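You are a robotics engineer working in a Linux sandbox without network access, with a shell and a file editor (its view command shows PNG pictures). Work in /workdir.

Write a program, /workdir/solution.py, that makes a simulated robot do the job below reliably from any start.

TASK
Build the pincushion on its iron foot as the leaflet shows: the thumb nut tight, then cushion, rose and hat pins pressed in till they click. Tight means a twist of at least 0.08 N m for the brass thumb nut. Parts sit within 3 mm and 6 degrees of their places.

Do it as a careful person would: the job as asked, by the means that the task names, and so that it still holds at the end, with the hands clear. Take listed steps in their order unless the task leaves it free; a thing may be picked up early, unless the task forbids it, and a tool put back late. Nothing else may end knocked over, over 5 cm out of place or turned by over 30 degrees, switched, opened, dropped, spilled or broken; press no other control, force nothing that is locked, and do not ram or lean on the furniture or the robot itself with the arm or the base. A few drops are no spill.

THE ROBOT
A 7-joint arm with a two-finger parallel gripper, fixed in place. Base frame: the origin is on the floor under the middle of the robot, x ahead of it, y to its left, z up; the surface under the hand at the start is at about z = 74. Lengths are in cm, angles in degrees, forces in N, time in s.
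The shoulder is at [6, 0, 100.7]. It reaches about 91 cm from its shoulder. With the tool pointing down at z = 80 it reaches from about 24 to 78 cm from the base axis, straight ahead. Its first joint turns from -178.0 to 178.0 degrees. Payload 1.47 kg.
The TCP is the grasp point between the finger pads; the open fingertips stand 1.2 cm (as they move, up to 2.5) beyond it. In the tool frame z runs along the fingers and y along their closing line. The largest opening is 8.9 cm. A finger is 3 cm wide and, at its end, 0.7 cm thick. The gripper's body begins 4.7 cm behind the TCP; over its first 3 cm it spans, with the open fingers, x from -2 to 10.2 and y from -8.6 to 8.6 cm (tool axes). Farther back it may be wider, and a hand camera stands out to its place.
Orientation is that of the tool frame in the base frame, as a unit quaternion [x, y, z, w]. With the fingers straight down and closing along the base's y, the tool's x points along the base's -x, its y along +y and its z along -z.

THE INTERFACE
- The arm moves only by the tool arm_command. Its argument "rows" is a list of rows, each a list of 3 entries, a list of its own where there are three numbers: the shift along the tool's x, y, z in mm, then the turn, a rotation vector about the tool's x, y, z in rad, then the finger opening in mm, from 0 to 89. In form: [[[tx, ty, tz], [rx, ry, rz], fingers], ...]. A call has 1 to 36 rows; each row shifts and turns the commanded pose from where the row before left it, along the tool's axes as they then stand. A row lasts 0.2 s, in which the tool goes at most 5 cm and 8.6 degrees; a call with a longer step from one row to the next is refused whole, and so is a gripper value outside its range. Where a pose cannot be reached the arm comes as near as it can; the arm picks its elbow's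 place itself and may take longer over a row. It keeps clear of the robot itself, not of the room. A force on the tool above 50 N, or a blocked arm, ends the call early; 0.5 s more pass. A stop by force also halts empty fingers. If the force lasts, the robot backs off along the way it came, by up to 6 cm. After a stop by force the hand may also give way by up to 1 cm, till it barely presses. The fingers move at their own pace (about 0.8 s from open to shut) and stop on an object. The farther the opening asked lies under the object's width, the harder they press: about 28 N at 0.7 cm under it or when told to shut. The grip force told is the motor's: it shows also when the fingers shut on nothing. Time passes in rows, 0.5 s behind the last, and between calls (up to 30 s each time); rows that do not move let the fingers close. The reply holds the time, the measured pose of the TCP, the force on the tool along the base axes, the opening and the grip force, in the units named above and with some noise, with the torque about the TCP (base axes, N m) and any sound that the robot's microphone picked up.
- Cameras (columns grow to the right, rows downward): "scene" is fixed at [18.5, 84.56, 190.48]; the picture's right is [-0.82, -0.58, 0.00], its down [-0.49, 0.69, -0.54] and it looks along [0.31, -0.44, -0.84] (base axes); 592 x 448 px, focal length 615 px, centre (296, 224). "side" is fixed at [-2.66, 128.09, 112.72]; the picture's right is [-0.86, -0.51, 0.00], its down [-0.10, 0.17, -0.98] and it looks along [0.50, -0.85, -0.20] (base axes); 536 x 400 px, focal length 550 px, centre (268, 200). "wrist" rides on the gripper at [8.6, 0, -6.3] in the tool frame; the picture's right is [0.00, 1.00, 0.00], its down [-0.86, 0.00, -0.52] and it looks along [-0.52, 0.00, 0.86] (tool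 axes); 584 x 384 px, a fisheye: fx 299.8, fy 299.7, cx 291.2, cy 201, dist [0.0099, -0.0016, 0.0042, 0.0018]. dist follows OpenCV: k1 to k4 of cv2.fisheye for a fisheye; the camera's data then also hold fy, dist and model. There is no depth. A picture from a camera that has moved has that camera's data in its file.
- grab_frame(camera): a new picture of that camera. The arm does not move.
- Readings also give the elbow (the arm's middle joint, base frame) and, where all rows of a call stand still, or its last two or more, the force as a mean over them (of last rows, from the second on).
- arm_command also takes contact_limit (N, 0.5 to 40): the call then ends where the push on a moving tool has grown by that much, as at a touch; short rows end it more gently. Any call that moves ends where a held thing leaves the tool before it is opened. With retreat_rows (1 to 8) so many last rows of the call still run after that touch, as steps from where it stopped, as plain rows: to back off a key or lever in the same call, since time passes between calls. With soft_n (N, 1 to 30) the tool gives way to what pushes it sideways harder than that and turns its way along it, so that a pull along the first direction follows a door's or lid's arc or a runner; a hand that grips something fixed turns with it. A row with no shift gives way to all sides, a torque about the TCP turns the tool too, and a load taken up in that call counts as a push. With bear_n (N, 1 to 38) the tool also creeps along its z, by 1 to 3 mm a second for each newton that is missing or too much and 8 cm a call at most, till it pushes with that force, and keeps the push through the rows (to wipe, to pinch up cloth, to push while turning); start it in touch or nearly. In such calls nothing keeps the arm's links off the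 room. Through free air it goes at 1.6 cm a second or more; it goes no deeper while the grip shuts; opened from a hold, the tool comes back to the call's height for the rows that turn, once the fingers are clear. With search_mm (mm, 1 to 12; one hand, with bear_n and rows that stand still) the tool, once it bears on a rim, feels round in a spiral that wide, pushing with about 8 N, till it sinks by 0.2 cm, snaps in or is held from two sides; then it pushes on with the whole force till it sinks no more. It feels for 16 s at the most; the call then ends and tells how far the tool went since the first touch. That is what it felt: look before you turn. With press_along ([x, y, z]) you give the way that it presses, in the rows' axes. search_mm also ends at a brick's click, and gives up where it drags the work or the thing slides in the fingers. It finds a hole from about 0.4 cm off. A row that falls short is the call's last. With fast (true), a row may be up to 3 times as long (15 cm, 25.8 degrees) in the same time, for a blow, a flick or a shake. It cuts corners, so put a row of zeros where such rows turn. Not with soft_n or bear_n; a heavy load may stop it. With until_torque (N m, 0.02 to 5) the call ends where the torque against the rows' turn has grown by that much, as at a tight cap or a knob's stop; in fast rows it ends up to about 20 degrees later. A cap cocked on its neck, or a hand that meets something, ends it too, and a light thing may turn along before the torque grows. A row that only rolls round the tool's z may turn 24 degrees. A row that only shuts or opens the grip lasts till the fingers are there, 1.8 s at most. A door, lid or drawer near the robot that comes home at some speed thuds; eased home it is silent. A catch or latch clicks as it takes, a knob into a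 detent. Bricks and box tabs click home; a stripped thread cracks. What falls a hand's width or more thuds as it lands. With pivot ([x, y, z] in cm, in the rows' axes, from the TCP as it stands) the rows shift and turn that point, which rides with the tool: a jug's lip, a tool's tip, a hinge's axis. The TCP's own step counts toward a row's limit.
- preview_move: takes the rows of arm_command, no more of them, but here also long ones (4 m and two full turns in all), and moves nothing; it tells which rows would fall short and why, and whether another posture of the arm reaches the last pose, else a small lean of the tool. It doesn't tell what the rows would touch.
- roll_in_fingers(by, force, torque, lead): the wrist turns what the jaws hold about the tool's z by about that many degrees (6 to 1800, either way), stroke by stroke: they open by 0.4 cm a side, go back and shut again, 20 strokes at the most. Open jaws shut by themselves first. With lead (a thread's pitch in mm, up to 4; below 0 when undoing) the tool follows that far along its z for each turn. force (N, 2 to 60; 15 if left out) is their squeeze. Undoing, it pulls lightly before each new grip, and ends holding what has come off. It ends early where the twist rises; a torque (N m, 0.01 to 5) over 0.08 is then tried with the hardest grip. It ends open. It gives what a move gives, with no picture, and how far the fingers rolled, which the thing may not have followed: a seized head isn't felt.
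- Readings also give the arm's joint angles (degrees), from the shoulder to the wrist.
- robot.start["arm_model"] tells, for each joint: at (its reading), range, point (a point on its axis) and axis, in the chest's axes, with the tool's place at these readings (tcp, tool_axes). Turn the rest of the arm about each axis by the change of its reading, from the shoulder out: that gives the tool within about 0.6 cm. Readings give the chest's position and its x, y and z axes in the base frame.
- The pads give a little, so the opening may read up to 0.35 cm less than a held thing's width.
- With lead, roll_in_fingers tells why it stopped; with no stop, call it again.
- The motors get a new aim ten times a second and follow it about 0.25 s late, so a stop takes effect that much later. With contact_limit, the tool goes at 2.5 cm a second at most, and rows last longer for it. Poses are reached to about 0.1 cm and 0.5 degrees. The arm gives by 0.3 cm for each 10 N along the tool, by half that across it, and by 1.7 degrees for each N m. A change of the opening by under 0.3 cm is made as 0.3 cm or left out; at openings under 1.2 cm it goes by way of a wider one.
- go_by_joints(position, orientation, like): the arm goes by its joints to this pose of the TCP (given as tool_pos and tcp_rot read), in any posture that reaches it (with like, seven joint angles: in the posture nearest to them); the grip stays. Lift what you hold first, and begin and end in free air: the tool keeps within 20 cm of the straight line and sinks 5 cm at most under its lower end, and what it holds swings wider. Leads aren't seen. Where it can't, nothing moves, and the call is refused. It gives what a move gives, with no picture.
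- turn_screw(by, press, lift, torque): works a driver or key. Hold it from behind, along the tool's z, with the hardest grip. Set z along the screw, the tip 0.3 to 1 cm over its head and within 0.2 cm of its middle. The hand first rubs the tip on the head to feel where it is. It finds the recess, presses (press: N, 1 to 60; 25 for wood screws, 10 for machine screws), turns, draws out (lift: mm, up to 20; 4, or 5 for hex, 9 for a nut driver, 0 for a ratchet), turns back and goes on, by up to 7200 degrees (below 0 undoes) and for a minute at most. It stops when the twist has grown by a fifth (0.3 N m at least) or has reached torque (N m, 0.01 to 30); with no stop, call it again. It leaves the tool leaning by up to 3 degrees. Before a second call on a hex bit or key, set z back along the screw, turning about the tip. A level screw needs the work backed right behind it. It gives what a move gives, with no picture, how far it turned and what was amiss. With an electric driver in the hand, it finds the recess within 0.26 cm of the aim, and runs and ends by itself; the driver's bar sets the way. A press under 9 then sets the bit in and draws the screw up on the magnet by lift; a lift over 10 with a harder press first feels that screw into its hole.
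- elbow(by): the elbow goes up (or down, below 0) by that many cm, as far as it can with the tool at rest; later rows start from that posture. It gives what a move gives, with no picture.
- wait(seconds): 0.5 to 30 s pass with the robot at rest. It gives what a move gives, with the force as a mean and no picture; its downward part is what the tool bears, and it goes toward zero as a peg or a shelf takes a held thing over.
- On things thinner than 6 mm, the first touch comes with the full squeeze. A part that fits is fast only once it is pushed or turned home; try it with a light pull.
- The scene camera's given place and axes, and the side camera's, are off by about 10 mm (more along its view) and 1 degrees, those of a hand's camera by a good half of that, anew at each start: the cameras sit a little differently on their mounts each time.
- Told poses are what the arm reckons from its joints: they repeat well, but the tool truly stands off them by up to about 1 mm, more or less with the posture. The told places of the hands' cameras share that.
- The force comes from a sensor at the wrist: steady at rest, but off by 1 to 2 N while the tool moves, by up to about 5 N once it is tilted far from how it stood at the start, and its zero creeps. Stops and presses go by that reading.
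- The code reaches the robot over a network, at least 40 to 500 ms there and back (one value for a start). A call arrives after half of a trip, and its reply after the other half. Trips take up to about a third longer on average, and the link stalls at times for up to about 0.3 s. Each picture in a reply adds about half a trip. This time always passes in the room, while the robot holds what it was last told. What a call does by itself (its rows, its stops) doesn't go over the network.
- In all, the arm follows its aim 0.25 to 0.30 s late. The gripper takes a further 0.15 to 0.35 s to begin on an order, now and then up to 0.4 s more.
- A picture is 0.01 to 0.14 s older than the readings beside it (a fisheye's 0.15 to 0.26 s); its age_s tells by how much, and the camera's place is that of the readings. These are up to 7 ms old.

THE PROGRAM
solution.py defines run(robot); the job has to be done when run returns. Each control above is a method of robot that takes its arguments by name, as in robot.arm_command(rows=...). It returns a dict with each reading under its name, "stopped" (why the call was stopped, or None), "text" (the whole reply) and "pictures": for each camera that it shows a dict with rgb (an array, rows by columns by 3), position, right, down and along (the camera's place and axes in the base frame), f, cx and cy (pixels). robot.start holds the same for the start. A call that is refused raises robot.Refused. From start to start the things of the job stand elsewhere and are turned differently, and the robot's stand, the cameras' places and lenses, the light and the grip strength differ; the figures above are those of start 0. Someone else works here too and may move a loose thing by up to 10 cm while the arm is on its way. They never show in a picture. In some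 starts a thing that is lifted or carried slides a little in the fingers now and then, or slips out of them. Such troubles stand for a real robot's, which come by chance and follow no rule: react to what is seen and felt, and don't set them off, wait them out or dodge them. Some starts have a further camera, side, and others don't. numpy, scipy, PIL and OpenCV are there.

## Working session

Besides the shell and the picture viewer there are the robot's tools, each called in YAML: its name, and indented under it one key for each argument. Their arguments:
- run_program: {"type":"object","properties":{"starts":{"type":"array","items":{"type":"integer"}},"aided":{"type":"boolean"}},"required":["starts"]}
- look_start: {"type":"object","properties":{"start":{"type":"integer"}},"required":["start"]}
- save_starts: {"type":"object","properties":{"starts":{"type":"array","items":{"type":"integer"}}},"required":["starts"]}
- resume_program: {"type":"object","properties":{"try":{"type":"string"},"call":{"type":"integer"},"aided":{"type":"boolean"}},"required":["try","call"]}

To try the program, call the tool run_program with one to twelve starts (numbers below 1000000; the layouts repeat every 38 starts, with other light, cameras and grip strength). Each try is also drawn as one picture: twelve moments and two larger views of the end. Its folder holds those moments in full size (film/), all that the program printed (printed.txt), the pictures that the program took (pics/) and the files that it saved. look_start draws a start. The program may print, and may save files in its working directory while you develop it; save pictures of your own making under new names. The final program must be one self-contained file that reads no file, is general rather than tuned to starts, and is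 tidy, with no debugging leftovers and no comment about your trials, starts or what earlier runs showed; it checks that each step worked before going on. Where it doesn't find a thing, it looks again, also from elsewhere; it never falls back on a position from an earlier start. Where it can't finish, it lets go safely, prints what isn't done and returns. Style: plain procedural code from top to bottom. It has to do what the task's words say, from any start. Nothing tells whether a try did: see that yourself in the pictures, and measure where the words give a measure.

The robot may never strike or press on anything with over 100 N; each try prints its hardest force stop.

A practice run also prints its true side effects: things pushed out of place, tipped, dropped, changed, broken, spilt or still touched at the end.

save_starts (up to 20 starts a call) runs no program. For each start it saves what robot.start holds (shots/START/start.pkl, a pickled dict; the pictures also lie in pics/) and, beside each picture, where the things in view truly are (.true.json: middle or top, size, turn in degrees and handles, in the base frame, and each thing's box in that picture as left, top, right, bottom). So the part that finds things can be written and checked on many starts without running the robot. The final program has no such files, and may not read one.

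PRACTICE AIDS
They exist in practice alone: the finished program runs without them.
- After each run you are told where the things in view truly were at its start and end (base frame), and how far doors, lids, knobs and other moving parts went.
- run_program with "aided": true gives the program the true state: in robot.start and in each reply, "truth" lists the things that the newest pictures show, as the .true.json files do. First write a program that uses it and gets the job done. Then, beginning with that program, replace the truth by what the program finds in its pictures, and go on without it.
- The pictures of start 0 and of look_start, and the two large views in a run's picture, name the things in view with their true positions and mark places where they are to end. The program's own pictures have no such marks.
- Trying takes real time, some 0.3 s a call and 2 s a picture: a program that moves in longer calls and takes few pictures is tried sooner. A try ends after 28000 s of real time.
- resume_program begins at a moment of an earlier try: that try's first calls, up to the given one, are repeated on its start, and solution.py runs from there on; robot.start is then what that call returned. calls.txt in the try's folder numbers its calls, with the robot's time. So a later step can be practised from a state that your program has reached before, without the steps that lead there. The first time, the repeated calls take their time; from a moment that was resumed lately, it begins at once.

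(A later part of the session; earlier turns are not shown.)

```bash
cd /workdir && d=runs/025_start215; grep -n -i -E "crack|fish_out|pinch_pose|plan_grasp.*None $" $d/dbg.txt | cut -c1-300 | head -20; n=$(grep -n crack $d/dbg.txt | head -1 | cut -d: -f1); sed -n "$((n-12)),$((n+8))p" $d/dbg.txt | cut -c1-280; python3 dev/brief.py 'runs/025_*'
```

```text
573:  < plan_grasp t2057 cpu1.3 None 
574:  > fish_out t2057 call 811 rose
575:    < pinch_pose t2057 cpu0.0 ([44.99 23.21 76.61], R(z[-0. -0. -1.],x[-0.98  0.17  0.  ])) 
579:  < fish_out t2092 cpu0.2 None p [45.36 22.95 93.21] F [0.5, -0.4, -0.2] T [0.08, 0.1, -0.01] w 1.0 clicks 0
590:  < plan_grasp t2162 cpu1.0 None 
591:  > fish_out t2162 call 850 rose
592:    < pinch_pose t2162 cpu0.1 ([45.12 25.47 76.66], R(z[ 0.  0. -1.],x[ 1.   -0.09  0.  ])) 
593:    ! arm_command {} [45.01, 25.5, 76.71] F [0.3, -0.2, -0.5] T [0.04, 0.07, 0.01] None crack 
596:  < fish_out t2205 cpu0.4 None p [64.51  5.58 84.28] F [0.3, -0.1, -0.4] T [0.04, 0.09, 0.0] w 3.28 clicks 0
    > survey t2092 call 822 
        travel True t2096 dt2.6 [48.6  29.49 96.31] q [  36    7    0  110   -3   60 -134] dq [-27   1  28   0  -4   0   3] e [-0.03 -0.03 -0.03] 
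        travel True t2121 dt5.5 [49.29 49.98 96.31] q [  51   40    0   61   -4   78 -106] dq [-18   3  32  -1 -22   3  10] e [ 0.01 -0.05  0.02] 
    < survey t2134 cpu0.6 [9] 
    < take_stock t2134 cpu5.6 None rose[45.73 25.44 74.9 ] hat pin 1[54.05  3.77 78.38] hat pin 2[54.04  8.57 78.38]
        travel True t2162 dt5.3 [44.28 24.88 82.97] q [  34    5    0  139   -5   27 -161] dq [-31   1  31   0  -7   1   5] e [ 0.03 -0.05  0.09] 
      measure [261, 262, 263, 264] [45.73 25.43 74.9 ] [45.72 25.41 74.91 -0.06 -0.37 -0.93] 0.22
    < look_closely t2162 cpu1.5 True ([45.72 25.41 74.91], [-0.06 -0.37 -0.93]) err [ 0.22 -0.09 -0.09] true [45.5, 25.5, 75.0] tilt 162 yaw -155.0
  < find t2162 cpu10.7 True ([45.72 25.41 74.91], [-0.06 -0.37 -0.93]) err [ 0.22 -0.09 -0.09] true [45.5, 25.5, 75.0] tilt 162 yaw -155.0
  < plan_grasp t2162 cpu1.0 None 
  > fish_out t2162 call 850 rose
    < pinch_pose t2162 cpu0.1 ([45.12 25.47 76.66], R(z[ 0.  0. -1.],x[ 1.   -0.09  0.  ])) 
    ! arm_command {} [45.01, 25.5, 76.71] F [0.3, -0.2, -0.5] T [0.04, 0.07, 0.01] None crack 
    ! arm_command {'contact_limit': 2} [64.56, 5.58, 78.02] F [0.1, -0.2, 0.2] T [0.04, 0.06, 0.0] stopped in row 22: the force on the tool changed by as much as was ask  
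    < let_go t2205 cpu0.0 None p [64.51  5.58 84.28] F [0.3, -0.1, -0.4] T [0.04, 0.09, 0.0] w 3.28 clicks 0
  < fish_out t2205 cpu0.4 None p [64.51  5.58 84.28] F [0.3, -0.1, -0.4] T [0.04, 0.09, 0.0] w 3.28 clicks 0
  > find t2205 call 862 rose
    > survey t2205 call 862 
        travel True t2220 dt7.9 [55.93 37.78 96.31] q [ 39  34   0  71  -4  77 -66] dq [-18   3  28   0 -16   2   9] e [ 0.01  0.06 -0.04] 
        travel True t2224 dt4.4 [48.49 28.02 96.31] q [  34    5    0  112   -3   59 -144] dq [-40   2  42   0  -5   1   4] e [-0.02 -0.06  0.04] 
        travel True t2228 dt3.6 [49.61 50.67 96.31] q [  51   43    0   56   -4   80 -101] dq [-16   3  32  -1 -22   3   9] e [-0.03 -0.02  0.01] 
runs/025_start212 Not done: hat pin 2 t 3334 
  lace bobb@20: pick SLIP NOWAY NOLINE NOLINE PUT UNSEEN SURVEY at(8,10,2) t90 pick SLIP NOWAY NOLINE PUT UNSEEN SURVEY at(-1,13,2) t90 pick g in5 g seen
  tart tin@245: pick g DROP UNSEEN SURVEY at(7,5,1) t170 LEAN-90 pick g PUT EMPTY SURVEY at(3,26,1) pick g in2 g seen
  thumb nut@392: t180 LEAN105 pick g PUT t67 pick SLIP NOWAY NOLINE NOLINE PUT UNSEEN SURVEY at(-6,13,1) t90 pick g in2 g seen take tight seen
  cushion@527: pick SLIP NOWAY NOLINE NOLINE PUT UNSEEN SURVEY at(6,-15,2) t180 LEAN90 pick g PUT at(4,23,3) t87 pick g in2 g seen take seen click seen
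  rose@672: pick g DROP UNSEEN SURVEY SURVEY thud WIDE at(-10,5,1) t38 pick g in3 g seen click seen
  hat pin 1@835: pick g0.49 in2 g click seen
  hat pin 2@873: pick g DROP thud UNSEEN SURVEY SURVEY REGROUP WIDE SURVEY WIDE at(17,21,-0) t88 NOPLAN SLIP FISH SURVEY SURVEY WIDE EMPTY SURVEY WIDE EMPTY EMPTY EMPTY NOTFOUND UNSEEN FAILED
runs/025_start213 The pincushion is built. t 1866 
  pearl col@57: pick g in6 g seen
  tart tin@139: err5.7 NOPICK EMPTY SURVEY at(7,-16,1) pick g in2 g seen
  thumb nut@217: t7 pick g DROP thud UNSEEN SURVEY at(14,15,-0) t180 LEAN105 pick g0.38 g PUT at(-21,17,0) t68 pick g in10 g seen take tight seen
  rose@445: pick g DROP UNSEEN SURVEY EMPTY SURVEY thud WIDE EMPTY at(11,-5,1) t38 REGROUP NOWAY NOPICK at(11,-5,1) t38 pick g in3 g seen click seen
  hat pin 1@639: pick g DROP thud UNSEEN SURVEY at(-6,-20,3) pick g0.40 in2 g click seen
  hat pin 2@730: t101 pick g g in3 g click seen
runs/025_start214 The pincushion is built. t 3784 
  green bob@94: t29 pick g in2 g seen
  tart tin@133: pick g DROP UNSEEN SURVEY at(-3,-9,1) t180 LEAN-105 pick g PUT EMPTY SURVEY at(-18,24,-0) t180 LEAN-105 pick g PUT at(-18,26,-0) t180 LEAN-105 pick g PUT at(-18,26,-0) t180 LEAN-105 pick g PUT EMPTY SURVEY at(-18,25,-0) t180 LEAN-105 pick g PUT EMPTY SURVEY at(-18,25,-0) t180 LEAN-105 pick g PUT EMPTY SURVEY at(-19,25,-0) t180 LEAN-90 pick g PUT EMPTY SURVEY at(-19,30,-0) pick g in2 g seen
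  thumb nut@546: pick g DROP UNSEEN SURVEY SURVEY WIDE at(-1,2,13) pick g in5 g seen take tight seen
  cushion@723: pick g DROP UNSEEN SURVEY at(-9,9,2) t180 LEAN70 pick g0.45 g PUT at(6,-22,3) t80 pick g in2 g seen take seen click seen
  rose@877: pick g0.00 DROP UNSEEN SURVEY EMPTY SURVEY thud WIDE REGROUP at(7,3,1) t151 NOPLAN REGROUP NOWAY FISH at(7,3,1) t151 NOPLAN REGROUP NOWAY FISH at(7,3,1) t151 NOPLAN FISH at(-18,27,-0) t151 LEAN70 pick g PUT EMPTY SURVEY at(-18,24,-0) t156 LEAN70 pick g PUT at(-19,28,-0) t38 pick g in7 g seen click seen take seen
  hat pin 2@1252: pick g DROP thud UNSEEN SURVEY at(1,-17,1) t90 pick g in2 g click seen
runs/025_start215 The pincushion is built. t 3022 
  lace bobb@20: pick g in6 g seen
  pearl col@65: pick g0.57 g in5 g seen
  green bob@110: pick g DROP thud UNSEEN SURVEY at(-2,11,2) pick g in3 g seen
  thumb nut@242: pick g1.63 g DROP thud UNSEEN SURVEY at(15,-15,0) t90 pick g in2 g seen take NOTTIGHT UNSEEN SURVEY SURVEY WIDE at(-2,1,13) t6 pick g0.50 g in8 g seen take tight seen
  cushion@506: pick g DROP UNSEEN SURVEY at(17,-26,1) t180 LEAN-70 pick g0.37 PUT at(-20,15,2) t75 pick SLIP NOWAY NOLINE PUT UNSEEN SURVEY SURVEY WIDE at(-35,-1,2) t87 pick g in2 g seen take seen click seen
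  rose@761: SLIP NOPICK SURVEY at(-14,-5,-0) t38 NOPLAN SLIP NOWAY FISH SURVEY at(-14,-3,-0) t162 NOPLAN !, 76.71] F [0.3, -0.2, -0.5] T [0.04, 0.07, 0.01] None crack FISH SURVEY at(5,-22,1) t157 LEAN70 pick g PUT at(6,-21,1) t41 pick SLIP NOWAY NOLINE NOLINE PUT UNSEEN SURVEY at(12,-1,1) t156 LEAN-70 pick REGROUP g0.38 PUT at(-21,16,-0) t40 pick g in5 g seen click seen
  hat pin 1@1042: pick SLIP NOWAY NOLINE NOLINE PUT UNSEEN SURVEY at(-6,-20,3) pick g in4 g click seen
  hat pin 2@1132: t83 pick g DROP thud UNSEEN SURVEY at(-4,-10,0) t83 pick g in2 g click seen
runs/025_start216 The pincushion is built. t 3040 
  pearl col@57: EMPTY SURVEY at(3,19,1) pick g in5 g seen
  tart tin@165: pick g DROP UNSEEN SURVEY at(8,-4,1) t180 LEAN-115 pick g PUT EMPTY SURVEY at(-18,20,-0) t180 LEAN-105 pick g PUT EMPTY SURVEY at(-17,20,-0) t180 LEAN-105 pick g PUT EMPTY SURVEY at(-18,21,-0) t180 LEAN-105 pick g PUT EMPTY SURVEY at(-17,19,-0) t180 LEAN-105 pick SLIP NOWAY NOLINE PUT SURVEY at(-16,16,-0) t180 LEAN-105 pick g PUT EMPTY SURVEY at(-17,19,-0) t180 LEAN-105 pick g PUT EMPTY SURVEY at(-18,
  thumb nut@676: pick g DROP UNSEEN SURVEY SURVEY WIDE at(-3,-4,3) pick g g in4 g seen take tight seen
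  rose@924: pick g DROP UNSEEN SURVEY SURVEY WIDE at(-0,1,17) t38 pick g in2 g seen click seen
  hat pin 2@1120: pick g DROP thud UNSEEN SURVEY at(-22,6,-1) t83 pick g in2 g click seen
runs/025_start217 The pincushion is built. t 2527 
  lace bobb@20: t90 pick g in5 g seen
  pearl col@123: pick g0.36 in8 g seen
  thumb nut@250: pick g DROP thud UNSEEN SURVEY at(-8,-0,1) t180 LEAN90 pick g PUT at(6,-23,1) t90 pick g NOTIN31 g in7 g seen take tight seen
  cushion@468: EMPTY SURVEY at(-8,-6,2) pick g in2 g seen take seen click seen
  rose@568: t39 pick g DROP UNSEEN SURVEY SURVEY WIDE at(1,0,17) t39 pick g NOTIN2 NOLINE PUT UNSEEN SURVEY SURVEY thud WIDE at(2,7,1) t158 LEAN-90 pick g PUT at(-18,24,-0) t151 LEAN70 pick g PUT at(3,-21,1) t158 LEAN70 pick g PUT at(7,-23,1) t39 pick g NOLINE g PUT at(6,-22,1) t38 pick g in3 g seen click seen
  hat pin 1@945: pick g0.38 DROP thud UNSEEN SURVEY at(-6,-20,3) pick g0.44 in4 g click seen
  hat pin 2@1041: t83 pick g DROP thud UNSEEN SURVEY at(-17,2,-0) t90 pick g in2 g click seen
runs/025_start218 The pincushion is built. t 2064 
  pearl col@97: pick g in8 g seen
  green bob@148: pick g DROP UNSEEN SURVEY at(15,5,1) t90 pick g in5 g seen
  thumb nut@286: pick g DROP UNSEEN SURVEY SURVEY WIDE at(-0,2,13) pick g in7 g seen take tight seen
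  cushion@467: pick g DROP UNSEEN SURVEY at(11,-6,2) t180 LEAN70 pick g0.40 g PUT at(6,-22,3) t87 pick g0.58 g in3 g seen take seen click seen
  rose@717: pick g DROP UNSEEN SURVEY SURVEY WIDE at(-0,1,17) t38 pick g in5 g0.00 seen click seen
runs/025_start219 The pincushion is built. t 2665 
  pearl col@63: t32 pick g in6 g seen
  green bob@108: pick g0.36 DROP thud UNSEEN SURVEY at(-28,7,0) t180 pick g in2 g seen
  tart tin@203: pick g DROP UNSEEN SURVEY at(3,-8,1) t180 LEAN-90 pick g PUT EMPTY SURVEY at(3,26,1) pick g in2 g seen
  thumb nut@348: t6 pick g DROP thud UNSEEN SURVEY at(-7,-1,1) t180 LEAN-105 pick g PUT at(4,23,1) t64 pick g0.49 in6 g seen take tight seen
  cushion@501: pick g DROP UNSEEN SURVEY at(-5,10,2) t180 LEAN70 pick g0.45 NOLINE NOLINE NOLINE NOLINE NOLINE NOLINE NOLINE NOLINE g PUT EMPTY SURVEY at(4,22,3) t87 pick g in2 g seen take seen click seen
  rose@683: pick g DROP UNSEEN SURVEY SURVEY WIDE at(0,-2,17) t39 pick g in2 g seen click seen
  hat pin 1@844: pick g0.58 in12 g click seen
  hat pin 2@902: pick g0.50 DROP thud UNSEEN SURVEY at(-4,-8,1) t90 pick g in5 g click seen
runs/025_start220 Not done: pearl collar, green bobbin, tart tin, thumb nut, cushion, rose, hat pin 1, hat pin 2 t 760 
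  lace bobb@20: pick g0.41 in6 g0.00 seen
  pearl col@66: pick g DROP thud UNSEEN SURVEY EMPTY SURVEY WIDE SURVEY WIDE NOTFOUND UNSEEN FAILED
runs/025_start221 Not done: hat pin 2 t 2172 
  lace bobb@20: pick g DROP UNSEEN SURVEY at(-11,-10,2) t85 pick g in4 g seen
  thumb nut@233: pick g DROP thud UNSEEN SURVEY at(-9,10,1) t180 LEAN90 pick g PUT at(-20,12,0) t90 pick g in2 g seen take tight seen
  rose@444: pick g DROP UNSEEN SURVEY SURVEY WIDE at(-1,0,17) t39 pick g in7 g seen click seen
  hat pin 2@651: pick g DROP thud UNSEEN SURVEY SURVEY WIDE SURVEY WIDE NOTFOUND UNSEEN FAILED
runs/025_start222 The pincushion is built. t 2207 
  pearl col@60: pick g DROP thud UNSEEN SURVEY at(5,15,1) t180 LEAN70 pick SLIP NOWAY NOLINE PUT SURVEY at(-11,9,1) t180 pick g in2 g seen
  green bob@194: pick g in2 g0.00 seen
  tart tin@231: EMPTY SURVEY at(3,-13,1) pick g in2 g seen
  thumb nut@297: pick g in2 g seen take NOTTIGHT seen take tight seen
  cushion@374: pick g DROP UNSEEN SURVEY at(1,11,2) t180 LEAN90 pick g0.37 PUT at(-20,11,2) t87 pick g in2 g seen take seen click seen
  rose@522: pick g0.40 DROP thud UNSEEN SURVEY at(9,-6,1) t39 pick g NOTIN31 g NOTIN31 g in4 g seen click seen
  hat pin 1@760: pick g DROP thud UNSEEN SURVEY at(-5,-20,3) pick g in5 g click seen
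  hat pin 2@858: t107 pick g in11 g click seen
runs/025_start223 The pincushion is built. t 2600 
  pearl col@65: EMPTY SURVEY at(6,19,1) pick g in2 g seen
  green bob@130: t25 pick g DROP thud UNSEEN SURVEY at(-22,-5,1) t90 pick g in2 g seen
  tart tin@223: pick g DROP UNSEEN SURVEY at(7,-0,1) t180 LEAN-115 pick g PUT EMPTY SURVEY at(-19,16,-0) t180 LEAN-90 pick g PUT EMPTY SURVEY at(-22,22,-0) pick g in2 g seen
  thumb nut@422: pick g DROP thud UNSEEN SURVEY at(6,3,1) t180 LEAN-105 pick REGROUP g PUT at(-21,20,0) t65 pick g in8 g seen take tight seen
  cushion@581: pick g DROP UNSEEN SURVEY at(-1,-11,2) t180 LEAN-70 pick g0.55 NOLINE NOLINE NOLINE NOLINE NOLINE NOLINE NOLINE NOLINE NOLINE g PUT at(5,-23,3) t87 pick g in2 g seen take seen click seen
  rose@822: pick g DROP UNSEEN SURVEY EMPTY EMPTY SURVEY WIDE at(1,-1,17) t36 pick g in2 g seen click seen
```

```bash
cd /workdir && cat dev/dry3.py dev/lib.py; grep -h "close_on" -A0 runs/025_start216/dbg.txt | tail -8; grep -n "finger_force" -r runs/025_start216/calls.txt | head -3; head -5 runs/025_start216/calls.txt
```

```text
exec(open("/workdir/dev/dry2.py").read().split("\nif __name__")[0])
def setup(seed,name):
    rng=np.random.default_rng(seed); d=RUNS[seed%len(RUNS)]
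    S.clear(); S.update(pickle.load(open(d+'/log.pkl','rb'))['S']); S.update(dice=rng,eyelets=EY,held=None,load=np.zeros((0,4)),width=WIDE,opening=WIDE,rod=S['board']+ROD*EZ)
    S['poses']=pickle.load(open(d+'/stock.pkl','rb')); S['done']=list(STEPS[:STEPS.index(name)])
    for n in S['done']: S['poses'][n]=(seat_of(n),EZ)
    del S['poses'][name]; return rng
def job3(seed):
    setup(seed,'hat pin 2'); put(*waiting_pose()); out=[str(S['board'][:2].round())]
    for T,D,E in [([x,y,2],[24,29],[45,60,75]) for x,y in ((7, 0), (0, 7), (-7, 0), (0, -7))]+[([x,y,0],[33,37],[55,70,85]) for x,y in ((8, -34), (-24, -38), (-28, -12), (-28, 14), (-22, 42), (6, 42))]:
        vp=viewpoints(S['board']+T,D,E,2); out.append(str(len(vp)))
        for p,R in vp: go(p,R,out,'v')
    return ' '.join(out)
def job4(a):
    seed,name,tilt,where=a; rng=setup(seed,name); ax=turn(EZ,rng.uniform(0,360))@turn(EY,float(tilt))@EZ
    if where=='leaf':
        if rng.random()<.6 and tilt>60: ax=turn(EZ,rng.normal(90,6))@turn(EY,float(tilt))@EZ
        c=profile_of(name); sp=turn(ax,np.arange(0,360,15.))@across(ax); surf=(c[:,0,None,None]*sp+c[:,1,None,None]*ax).reshape(-1,3)
        y=rng.uniform(-19,19)
        for x in np.arange(-6,2,.05):
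            m=S['leaflet']+S['leaflet axes']@[x,y,height_of(name,tilt)]
            if to_leaflet(m+surf).min()<-0.15: break
    else:
        m=ground_at(S['board']+[rng.uniform(-35,-24),rng.uniform(-48,48),0])+height_of(name,tilt)*EZ
    for n in list(S['poses']):
        if n not in S['done'] and np.linalg.norm(S['poses'][n][0]-m)<5: del S['poses'][n]
    out=[]; once(name,m,ax,out)
    if any(o.startswith('NOPLAN') for o in out): out=[o for o in out if not o.startswith('NOPLAN')]+[fish_pose(name)+f'@r{np.linalg.norm(m[:2]):.0f}']
    return '+'.join(out)
if __name__=='__main__':
    with Pool(2) as P:
        if sys.argv[1]=='s': print(*P.map(job3,range(12)),sep='\n')
        else:
          for name,tilt in [('hat pin 2',87),('thumb nut',68),('rose',36),('green bobbin',90),('pearl collar',0)]:
            t0=time.time(); print(name,tilt,sys.argv[1],*P.map(job4,[(1000*STEPS.index(name)+k,name,tilt,sys.argv[1]) for k in range(8)]),f'({time.time()-t0:.0f}s)',flush=True)
import sys,glob,pickle,json
import numpy as np
from PIL import Image
np.set_printoptions(precision=2,suppress=True,linewidth=170)
for _f in sorted(glob.glob('/workdir/src/*.py')): exec(compile(open(_f).read(),_f,'exec'))
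_D={}
FULL={'lace':'lace bobbin','collar':'pearl collar','green':'green bobbin','tin':'tart tin','nut':'thumb nut','cushion':'cushion','rose':'rose','pin a':'hat pin','pin b':'hat pin'}
NAMES={'lace bobbin':'lace','pearl collar':'collar','green ribbon bobbin':'green','tart tin':'tin','brass thumb nut':'nut','velvet cushion':'cushion','ivory paper rose':'rose','pearl hat pin':'pin'}
def load(d,keep_poses=False):
    L=pickle.load(open(d+'/log.pkl','rb')); S.clear(); S.update(L['S']); S['drawings']=_D; S['dice']=np.random.default_rng(0)
    files=sorted(glob.glob(d+'/pics/*_wrist.png'),key=lambda f:int(f.split('/')[-1].split('_')[0]))[1:]
    files=files[len(files)-len(L['views']):]
    V=[]
    for v,f in zip(L['views'],files):
        v=dict(v,rgb=np.array(Image.open(f).convert('RGB')),file=f)
        v.setdefault('holding',None)
        V.append(view_of(v))
    if not keep_poses: S['poses']={}
    return V
def truths(V):
    T={}
    for v in V:
        for t in v['truth'] or []:
            n=NAMES.get(t['name'],t['name'])
            if n=='pin': n+=' a' if t['centre'][1]>S['board'][1]-22 else ' b'
            T[n]=t
    return T
def crop_frame(v,c,up=EZ):
    place,_=lens_of(v); d=unit(c-place); r=unit(np.cross(d,up)); u=np.cross(r,d)
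    return place,d,r,u,np.linalg.norm(c-place)
def crop(v,c,half,n=240,up=EZ,gain=True):
    place,d,r,u,D=crop_frame(v,c,up)
    g=(np.arange(n)+.5-n/2)/n*2*half
    X=c+g[None,:,None]*r-g[:,None,None]*u
    im=cv2.remap(v['rgb'],np.float32(project(v,X)),None,cv2.INTER_CUBIC)
    if gain: im=np.clip(im*(235/np.percentile(im,99.5)),0,255).astype(np.uint8)
    return np.ascontiguousarray(im)
def to_crop(v,c,half,X,n=240,up=EZ):
    place,d,r,u,D=crop_frame(v,c,up); Y=X-place; s=D/(Y@d)
    return np.stack([(Y@r)*s,-(Y@u)*s],-1)/(2*half)*n+n/2-.5
def sheet(ims,cols,out='/tmp/a.png'):
    ims=list(ims)+[np.zeros_like(ims[0])]*(-len(ims)%cols)
    Image.fromarray(np.vstack([np.hstack(ims[i:i+cols]) for i in range(0,len(ims),cols)])).save(out)
def vtruth(v,name):
    return truths([v]).get(name)

def overlay(v,kind,pose,half=None,n=240,c=None):
    c=pose[:3] if c is None else c; half=half or np.linalg.norm(size_of(kind))+.4
    im=crop(v,c,half,n); place=lens_of(v)[0]; eye=place-pose[:3]; axis=unit(pose[3:]); side=unit(np.cross(axis,eye))
    sh=drawings(kind,min((12, 19, 32), key=lambda d: abs(d - np.linalg.norm(eye))))
    P=sh[0][int(round((180-angle(eye,axis))/5))][:SHEET]@np.stack([np.cross(side,axis),side,axis])+pose[:3]
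    for u in to_crop(v,c,half,P,n): cv2.circle(im,tuple(np.int32(np.round(u*4))),3,(0,255,255),-1,cv2.LINE_AA,2)
    return im
--
    < close_on t2687 cpu0.0 True p [63.7  14.31 93.66] F [0.0, -0.1, 1.0] T [0.03, -0.03, 0.02] w 3.14 clicks 0
--
    < close_on t2786 cpu0.0 True p [ 58.97 -11.46  80.88] F [0.1, -0.2, 0.5] T [0.04, -0.03, 0.02] w 1.31 clicks 0
--
    < close_on t2864 cpu0.0 True p [59.13 -6.65 80.84] F [-0.1, -0.5, 0.6] T [0.1, -0.05, 0.02] w 1.31 clicks 0
--
    < close_on t2985 cpu0.0 True p [41.43 19.23 76.7 ] F [0.0, -0.7, 0.3] T [0.12, -0.03, 0.02] w 1.34 clicks 0
1 3.3 s go_by_joints
2 4.4 s arm_command
3 7.0 s arm_command
4 7.1 s grab_frame
5 12.1 s arm_command
```

```bash
cd /workdir && d=runs/025_start214; n=$(grep -n "do_step.*tart tin" $d/dbg.txt | head -1 | cut -d: -f1); sed -n "$n,$((n+175))p" $d/dbg.txt | grep -v -E "travel True|fit \[|elbow|> survey|< survey|take_stock|> line_up" | cut -c1-270
```

```text
> do_step t353 call 133 tart tin
  > find t353 call 133 tart tin
      measure [39, 40, 41, 42] [70.48 -3.93 75.71] [70.45 -3.93 75.71  0.    0.    1.  ] 0.88
    < look_closely t371 cpu1.9 True ([70.45 -3.93 75.71], [0. 0. 1.]) err [-0.05  0.07  0.01] true [70.5, -4.0, 75.7] tilt 0 yaw -90.0
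  < find t371 cpu1.9 True ([70.45 -3.93 75.71], [0. 0. 1.]) err [-0.05  0.07  0.01] true [70.5, -4.0, 75.7] tilt 0 yaw -90.0
  < plan_grasp t371 cpu0.6 (([0.   0.   1.72], [ 0.  0. -1.]), [70.45 -3.93 77.42], R(z[ 0.  0. -1.],x[ 1. -0.  0.]), 7.42, None) 
  > pick_up t371 call 142 tart tin
    < close_on t389 cpu0.0 True p [70.45 -3.99 77.48] F [0.2, -0.2, 0.5] T [0.01, -0.01, 0.0] w 5.88 clicks 0
  < pick_up t392 cpu0.3 True 
    < see_grip t396 cpu0.4 0.11 grip ([0.07 0.   1.73], [-0. -0. -1.]) w 5.88 tilt 0.1 err [-0.09  0.12  0.03] true [64.6, 8.1, 90.6] tilt 0 yaw -75.0
  < line_up t396 cpu0.5 ([64.42  8.09 89.03], R(z[-0.  0. -1.],x[0.97 0.26 0.  ])) 
      TESTDROP tart tin [-1.61 -3.8  -0.51]
  < let_go t411 cpu0.0 None p [62.92  4.38 98.21] F [-0.1, 0.0, -0.3] T [-0.01, -0.01, 0.0] w 7.92 clicks 0
  > secure t411 call 160 tart tin
    > see_on_stack t411 call 160 tart tin
    < see_on_stack t425 cpu1.1 (None, (view, view, view)) err [ 3.39  8.61 11.61] true [61.1, -0.5, 75.7] tilt 180 yaw 29.0
  < secure t425 cpu1.1 False 
  > find t425 call 167 tart tin
      measure [57, 58, 59, 60] [61.07 -0.47 75.72] [61.08 -0.48 75.7  -0.02  0.02 -1.  ] 0.45
    < look_closely t517 cpu1.8 True ([61.08 -0.48 75.7 ], [-0.02  0.02 -1.  ]) err [-0.02  0.02 -0.  ] true [61.1, -0.5, 75.7] tilt 180 yaw 29.0
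  < find t517 cpu17.8 True ([61.08 -0.48 75.7 ], [-0.02  0.02 -1.  ]) err [-0.02  0.02 -0.  ] true [61.1, -0.5, 75.7] tilt 180 yaw 29.0
  < plan_grasp t517 cpu0.7 (([1.1  0.   1.77], [0.17 0.   0.98]), [61.43 -1.22 77.61], R(z[ 0.05 -0.14 -0.99],x[-0.4   0.9  -0.15]), 7.42, -105) 
  > pick_up t517 call 195 tart tin
    < close_on t542 cpu0.0 True p [61.51 -1.14 77.58] F [-0.3, -0.6, 0.0] T [0.08, -0.06, 0.01] w 5.76 clicks 0
  < pick_up t545 cpu0.3 True 
  > put_down t545 call 205 tart tin
      < see_grip t558 cpu0.3 0.17 grip ([0.97 0.   1.76], [ 0.17 -0.    0.98]) w 5.76 tilt 104.7 err [-0.01  0.08 -0.1 ] true [45.9, 35.1, 79.8] tilt 106 yaw -164.0
    < line_up t558 cpu0.5 ([45.45 37.   76.89], R(z[ 0.23 -0.88 -0.42],x[ 0.11 -0.41  0.91])) 
    ! arm_command {'contact_limit': 1.5} [45.43, 37.01, 76.83] F [-0.2, -0.7, 0.6] T [0.0, -0.05, 0.06] stopped in row 13: the force on the tool changed by as much as was ask  
    < let_go t570 cpu0.0 None p [44.47 40.44 81.76] F [-0.2, -0.4, 0.1] T [0.01, -0.03, 0.02] w 6.64 clicks 0
  < put_down t570 cpu0.5 None 
  > find t570 call 213 tart tin
      measure [63, 64, 65, 66] [45.96 35.08 76.97] [46.13 31.99 74.54  0.01  0.01 -1.  ] 0.46
      measure [63, 64, 65, 66] [46.13 31.99 74.54] [46.14 32.01 74.54  0.01  0.01 -1.  ] 0.48
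    < look_closely t592 cpu2.2 False 
      measure [76, 77, 78, 79] [46.13 32.08 74.61] [46.16 32.04 74.58  0.02  0.   -1.  ] 0.38
    < look_closely t685 cpu1.6 True ([46.16 32.04 74.58], [ 0.02  0.   -1.  ]) err [-0.04  0.04 -0.02] true [46.2, 32.0, 74.6] tilt 180 yaw -159.0
  < find t685 cpu17.7 True ([46.16 32.04 74.58], [ 0.02  0.   -1.  ]) err [-0.04  0.04 -0.02] true [46.2, 32.0, 74.6] tilt 180 yaw -159.0
  < plan_grasp t685 cpu0.6 (([0.85 0.   1.77], [0.17 0.   0.98]), [45.59 31.94 76.45], R(z[-0.15 -0.03 -0.99],x[ 0.97  0.18 -0.15]), 7.42, -105) 
  > pick_up t685 call 250 tart tin
    < close_on t705 cpu0.0 True p [45.58 31.91 76.41] F [-0.5, -0.5, 0.2] T [0.04, -0.09, 0.0] w 5.72 clicks 0
  < pick_up t708 cpu0.2 True 
  > put_down t708 call 259 tart tin
      < see_grip t715 cpu0.3 0.14 grip ([0.85 0.   1.68], [0.17 0.   0.98]) w 5.72 tilt 104.9 err [-0.06  0.04 -0.05] true [46.0, 35.1, 80.1] tilt 106 yaw 140.0
    < line_up t715 cpu0.4 ([45.48 36.89 76.96], R(z[ 0.23 -0.88 -0.42],x[ 0.11 -0.41  0.91])) 
    ! arm_command {'contact_limit': 1.5} [45.51, 36.94, 76.82] F [-0.4, -0.2, 0.8] T [0.04, -0.03, 0.04] stopped in row 13: the force on the tool changed by as much as was ask  
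    < let_go t727 cpu0.0 None p [44.61 40.34 81.71] F [-0.3, -0.3, 0.1] T [0.01, -0.03, 0.02] w 6.6 clicks 0
  < put_down t727 cpu0.5 None 
  > find t727 call 266 tart tin
      measure [82, 83, 84, 85] [46.   35.12 76.88] [46.24 34.08 74.56  0.01  0.02 -1.  ] 0.49
      measure [82, 83, 84, 85] [46.24 34.08 74.56] [46.24 34.08 74.56  0.01  0.02 -1.  ] 0.49
    < look_closely t751 cpu2.2 True ([46.24 34.08 74.56], [ 0.01  0.02 -1.  ]) err [-0.06  0.08 -0.04] true [46.3, 34.0, 74.6] tilt 180 yaw 116.0
  < find t751 cpu2.2 True ([46.24 34.08 74.56], [ 0.01  0.02 -1.  ]) err [-0.06  0.08 -0.04] true [46.3, 34.0, 74.6] tilt 180 yaw 116.0
  < plan_grasp t751 cpu0.6 (([1.1  0.   1.77], [0.17 0.   0.98]), [45.59 33.59 76.48], R(z[-0.13 -0.09 -0.99],x[ 0.8   0.58 -0.16]), 7.42, -105) 
  > pick_up t751 call 276 tart tin
    < close_on t773 cpu0.0 True p [45.56 33.55 76.53] F [-0.5, -0.8, 0.1] T [0.09, -0.1, -0.01] w 5.68 clicks 0
  < pick_up t776 cpu0.2 True 
  > put_down t776 call 285 tart tin
      < see_grip t783 cpu0.3 0.10 grip ([1.11 0.   1.77], [0.17 0.   0.98]) w 5.68 tilt 105.0 err [ 0.03  0.09 -0.1 ] true [46.0, 35.0, 80.0] tilt 107 yaw 11.0
    < line_up t783 cpu0.4 ([45.43 37.07 76.77], R(z[ 0.23 -0.88 -0.42],x[ 0.11 -0.41  0.91])) 
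    ! arm_command {'contact_limit': 1.5} [45.42, 37.04, 76.69] F [-0.2, -0.7, 1.2] T [0.06, -0.04, 0.05] stopped in row 13: the force on the tool changed by as much as was ask  
    < let_go t795 cpu0.0 None p [44.51 40.52 81.58] F [0.0, -0.3, -0.4] T [-0.04, -0.04, 0.0] w 6.56 clicks 0
  < put_down t795 cpu0.4 None 
  > find t795 call 292 tart tin
      measure [88, 89, 90, 91] [45.96 35.04 76.94] [46.15 33.79 74.57  0.02  0.01 -1.  ] 0.51
      measure [88, 89, 90, 91] [46.15 33.79 74.57] [46.15 33.79 74.56  0.01  0.01 -1.  ] 0.48
    < look_closely t818 cpu2.0 True ([46.15 33.79 74.56], [ 0.01  0.01 -1.  ]) err [-0.05 -0.01 -0.04] true [46.2, 33.8, 74.6] tilt 180 yaw 3.0
  < find t818 cpu2.0 True ([46.15 33.79 74.56], [ 0.01  0.01 -1.  ]) err [-0.05 -0.01 -0.04] true [46.2, 33.8, 74.6] tilt 180 yaw 3.0
  < plan_grasp t818 cpu0.6 (([1.1  0.   1.77], [0.17 0.   0.98]), [45.54 33.26 76.48], R(z[-0.12 -0.1  -0.99],x[ 0.75  0.64 -0.16]), 7.42, -105) 
  > pick_up t818 call 301 tart tin
    < close_on t839 cpu0.0 True p [45.59 33.21 76.46] F [-0.4, -0.7, 0.0] T [0.07, -0.08, -0.01] w 5.72 clicks 0
  < pick_up t842 cpu0.2 True 
  > put_down t842 call 310 tart tin
      < see_grip t849 cpu0.3 0.17 grip ([1.18 0.   1.65], [0.17 0.   0.98]) w 5.72 tilt 105.0 err [0.02 0.06 0.05] true [46.0, 35.1, 80.0] tilt 106 yaw -145.0
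    < line_up t849 cpu0.4 ([45.45 37.   76.66], R(z[ 0.23 -0.88 -0.42],x[ 0.11 -0.41  0.91])) 
    ! arm_command {'contact_limit': 1.5} [45.49, 37.0, 76.68] F [-0.1, -0.8, 0.9] T [0.05, -0.02, 0.03] stopped in row 12: the force on the tool changed by as much as was ask  
    < let_go t861 cpu0.0 None p [44.54 40.48 81.58] F [-0.2, -0.7, 0.3] T [0.05, -0.03, 0.03] w 6.6 clicks 0
  < put_down t861 cpu0.4 None 
  > find t861 call 317 tart tin
      measure [94, 95, 96, 97] [46.01 35.07 77.06] [46.15 32.9  74.56  0.01  0.02 -1.  ] 0.50
      measure [94, 95, 96, 97] [46.15 32.9  74.56] [46.15 32.92 74.57  0.01  0.02 -1.  ] 0.49
    < look_closely t885 cpu2.0 False 
      measure [107, 108, 109, 110] [46.13 32.97 74.59] [46.15 32.93 74.59  0.02  0.01 -1.  ] 0.38
    < look_closely t977 cpu1.4 True ([46.15 32.93 74.59], [ 0.02  0.01 -1.  ]) err [-0.05  0.03 -0.01] true [46.2, 32.9, 74.6] tilt 180 yaw -114.0
  < find t977 cpu15.7 True ([46.15 32.93 74.59], [ 0.02  0.01 -1.  ]) err [-0.05  0.03 -0.01] true [46.2, 32.9, 74.6] tilt 180 yaw -114.0
  < plan_grasp t977 cpu0.6 (([0.85 0.   1.77], [0.17 0.   0.98]), [45.72 32.55 76.46], R(z[-0.11 -0.1  -0.99],x[ 0.73  0.67 -0.15]), 7.42, -105) 
  > pick_up t977 call 355 tart tin
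    < close_on t996 cpu0.0 True p [45.78 32.58 76.47] F [0.5, -0.6, 0.1] T [0.08, 0.06, -0.02] w 5.76 clicks 0
  < pick_up t999 cpu0.2 True 
  > put_down t999 call 364 tart tin
      < see_grip t1006 cpu0.3 0.11 grip ([0.87 0.   1.71], [0.17 0.   0.98]) w 5.76 tilt 104.5 err [0.03 0.06 0.06] true [45.9, 35.1, 80.0] tilt 106 yaw 164.0
    < line_up t1006 cpu0.4 ([45.47 36.92 76.95], R(z[ 0.23 -0.88 -0.42],x[ 0.11 -0.41  0.91])) 
    ! arm_command {'contact_limit': 1.5} [45.5, 36.93, 77.03] F [0.4, -0.6, 0.8] T [0.05, 0.0, -0.03] stopped in row 10: the force on the tool changed by as much as was ask  
    < let_go t1017 cpu0.0 None p [44.6  40.41 81.98] F [0.4, -1.1, 0.3] T [0.07, -0.01, -0.02] w 6.64 clicks 0
  < put_down t1017 cpu0.4 None 
  > find t1017 call 371 tart tin
      measure [113, 114, 115, 116] [46.   35.08 77.09] [46.45 33.49 74.58 -0.    0.02 -1.  ] 0.52
      measure [113, 114, 115, 116] [46.45 33.49 74.58] [46.44 33.48 74.57  0.    0.02 -1.  ] 0.50
    < look_closely t1042 cpu2.0 False 
      measure [126, 127, 128, 129] [46.43 33.51 74.59] [46.44 33.49 74.58  0.01  0.01 -1.  ] 0.37
    < look_closely t1135 cpu1.4 True ([46.44 33.49 74.58], [ 0.01  0.01 -1.  ]) err [-0.06  0.09 -0.02] true [46.5, 33.4, 74.6] tilt 180 yaw 127.0
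  < find t1135 cpu18.1 True ([46.44 33.49 74.58], [ 0.01  0.01 -1.  ]) err [-0.06  0.09 -0.02] true [46.5, 33.4, 74.6] tilt 180 yaw 127.0
  < plan_grasp t1135 cpu0.6 (([1.1  0.   1.77], [0.17 0.   0.98]), [45.8 33.  76.5], R(z[-0.13 -0.1  -0.99],x[ 0.78  0.6  -0.16]), 7.42, -105) 
  > pick_up t1135 call 409 tart tin
    < close_on t1154 cpu0.0 True p [45.79 32.96 76.5 ] F [0.3, -0.7, 0.0] T [0.08, 0.02, -0.01] w 5.76 clicks 0
  < pick_up t1158 cpu0.2 True 
```

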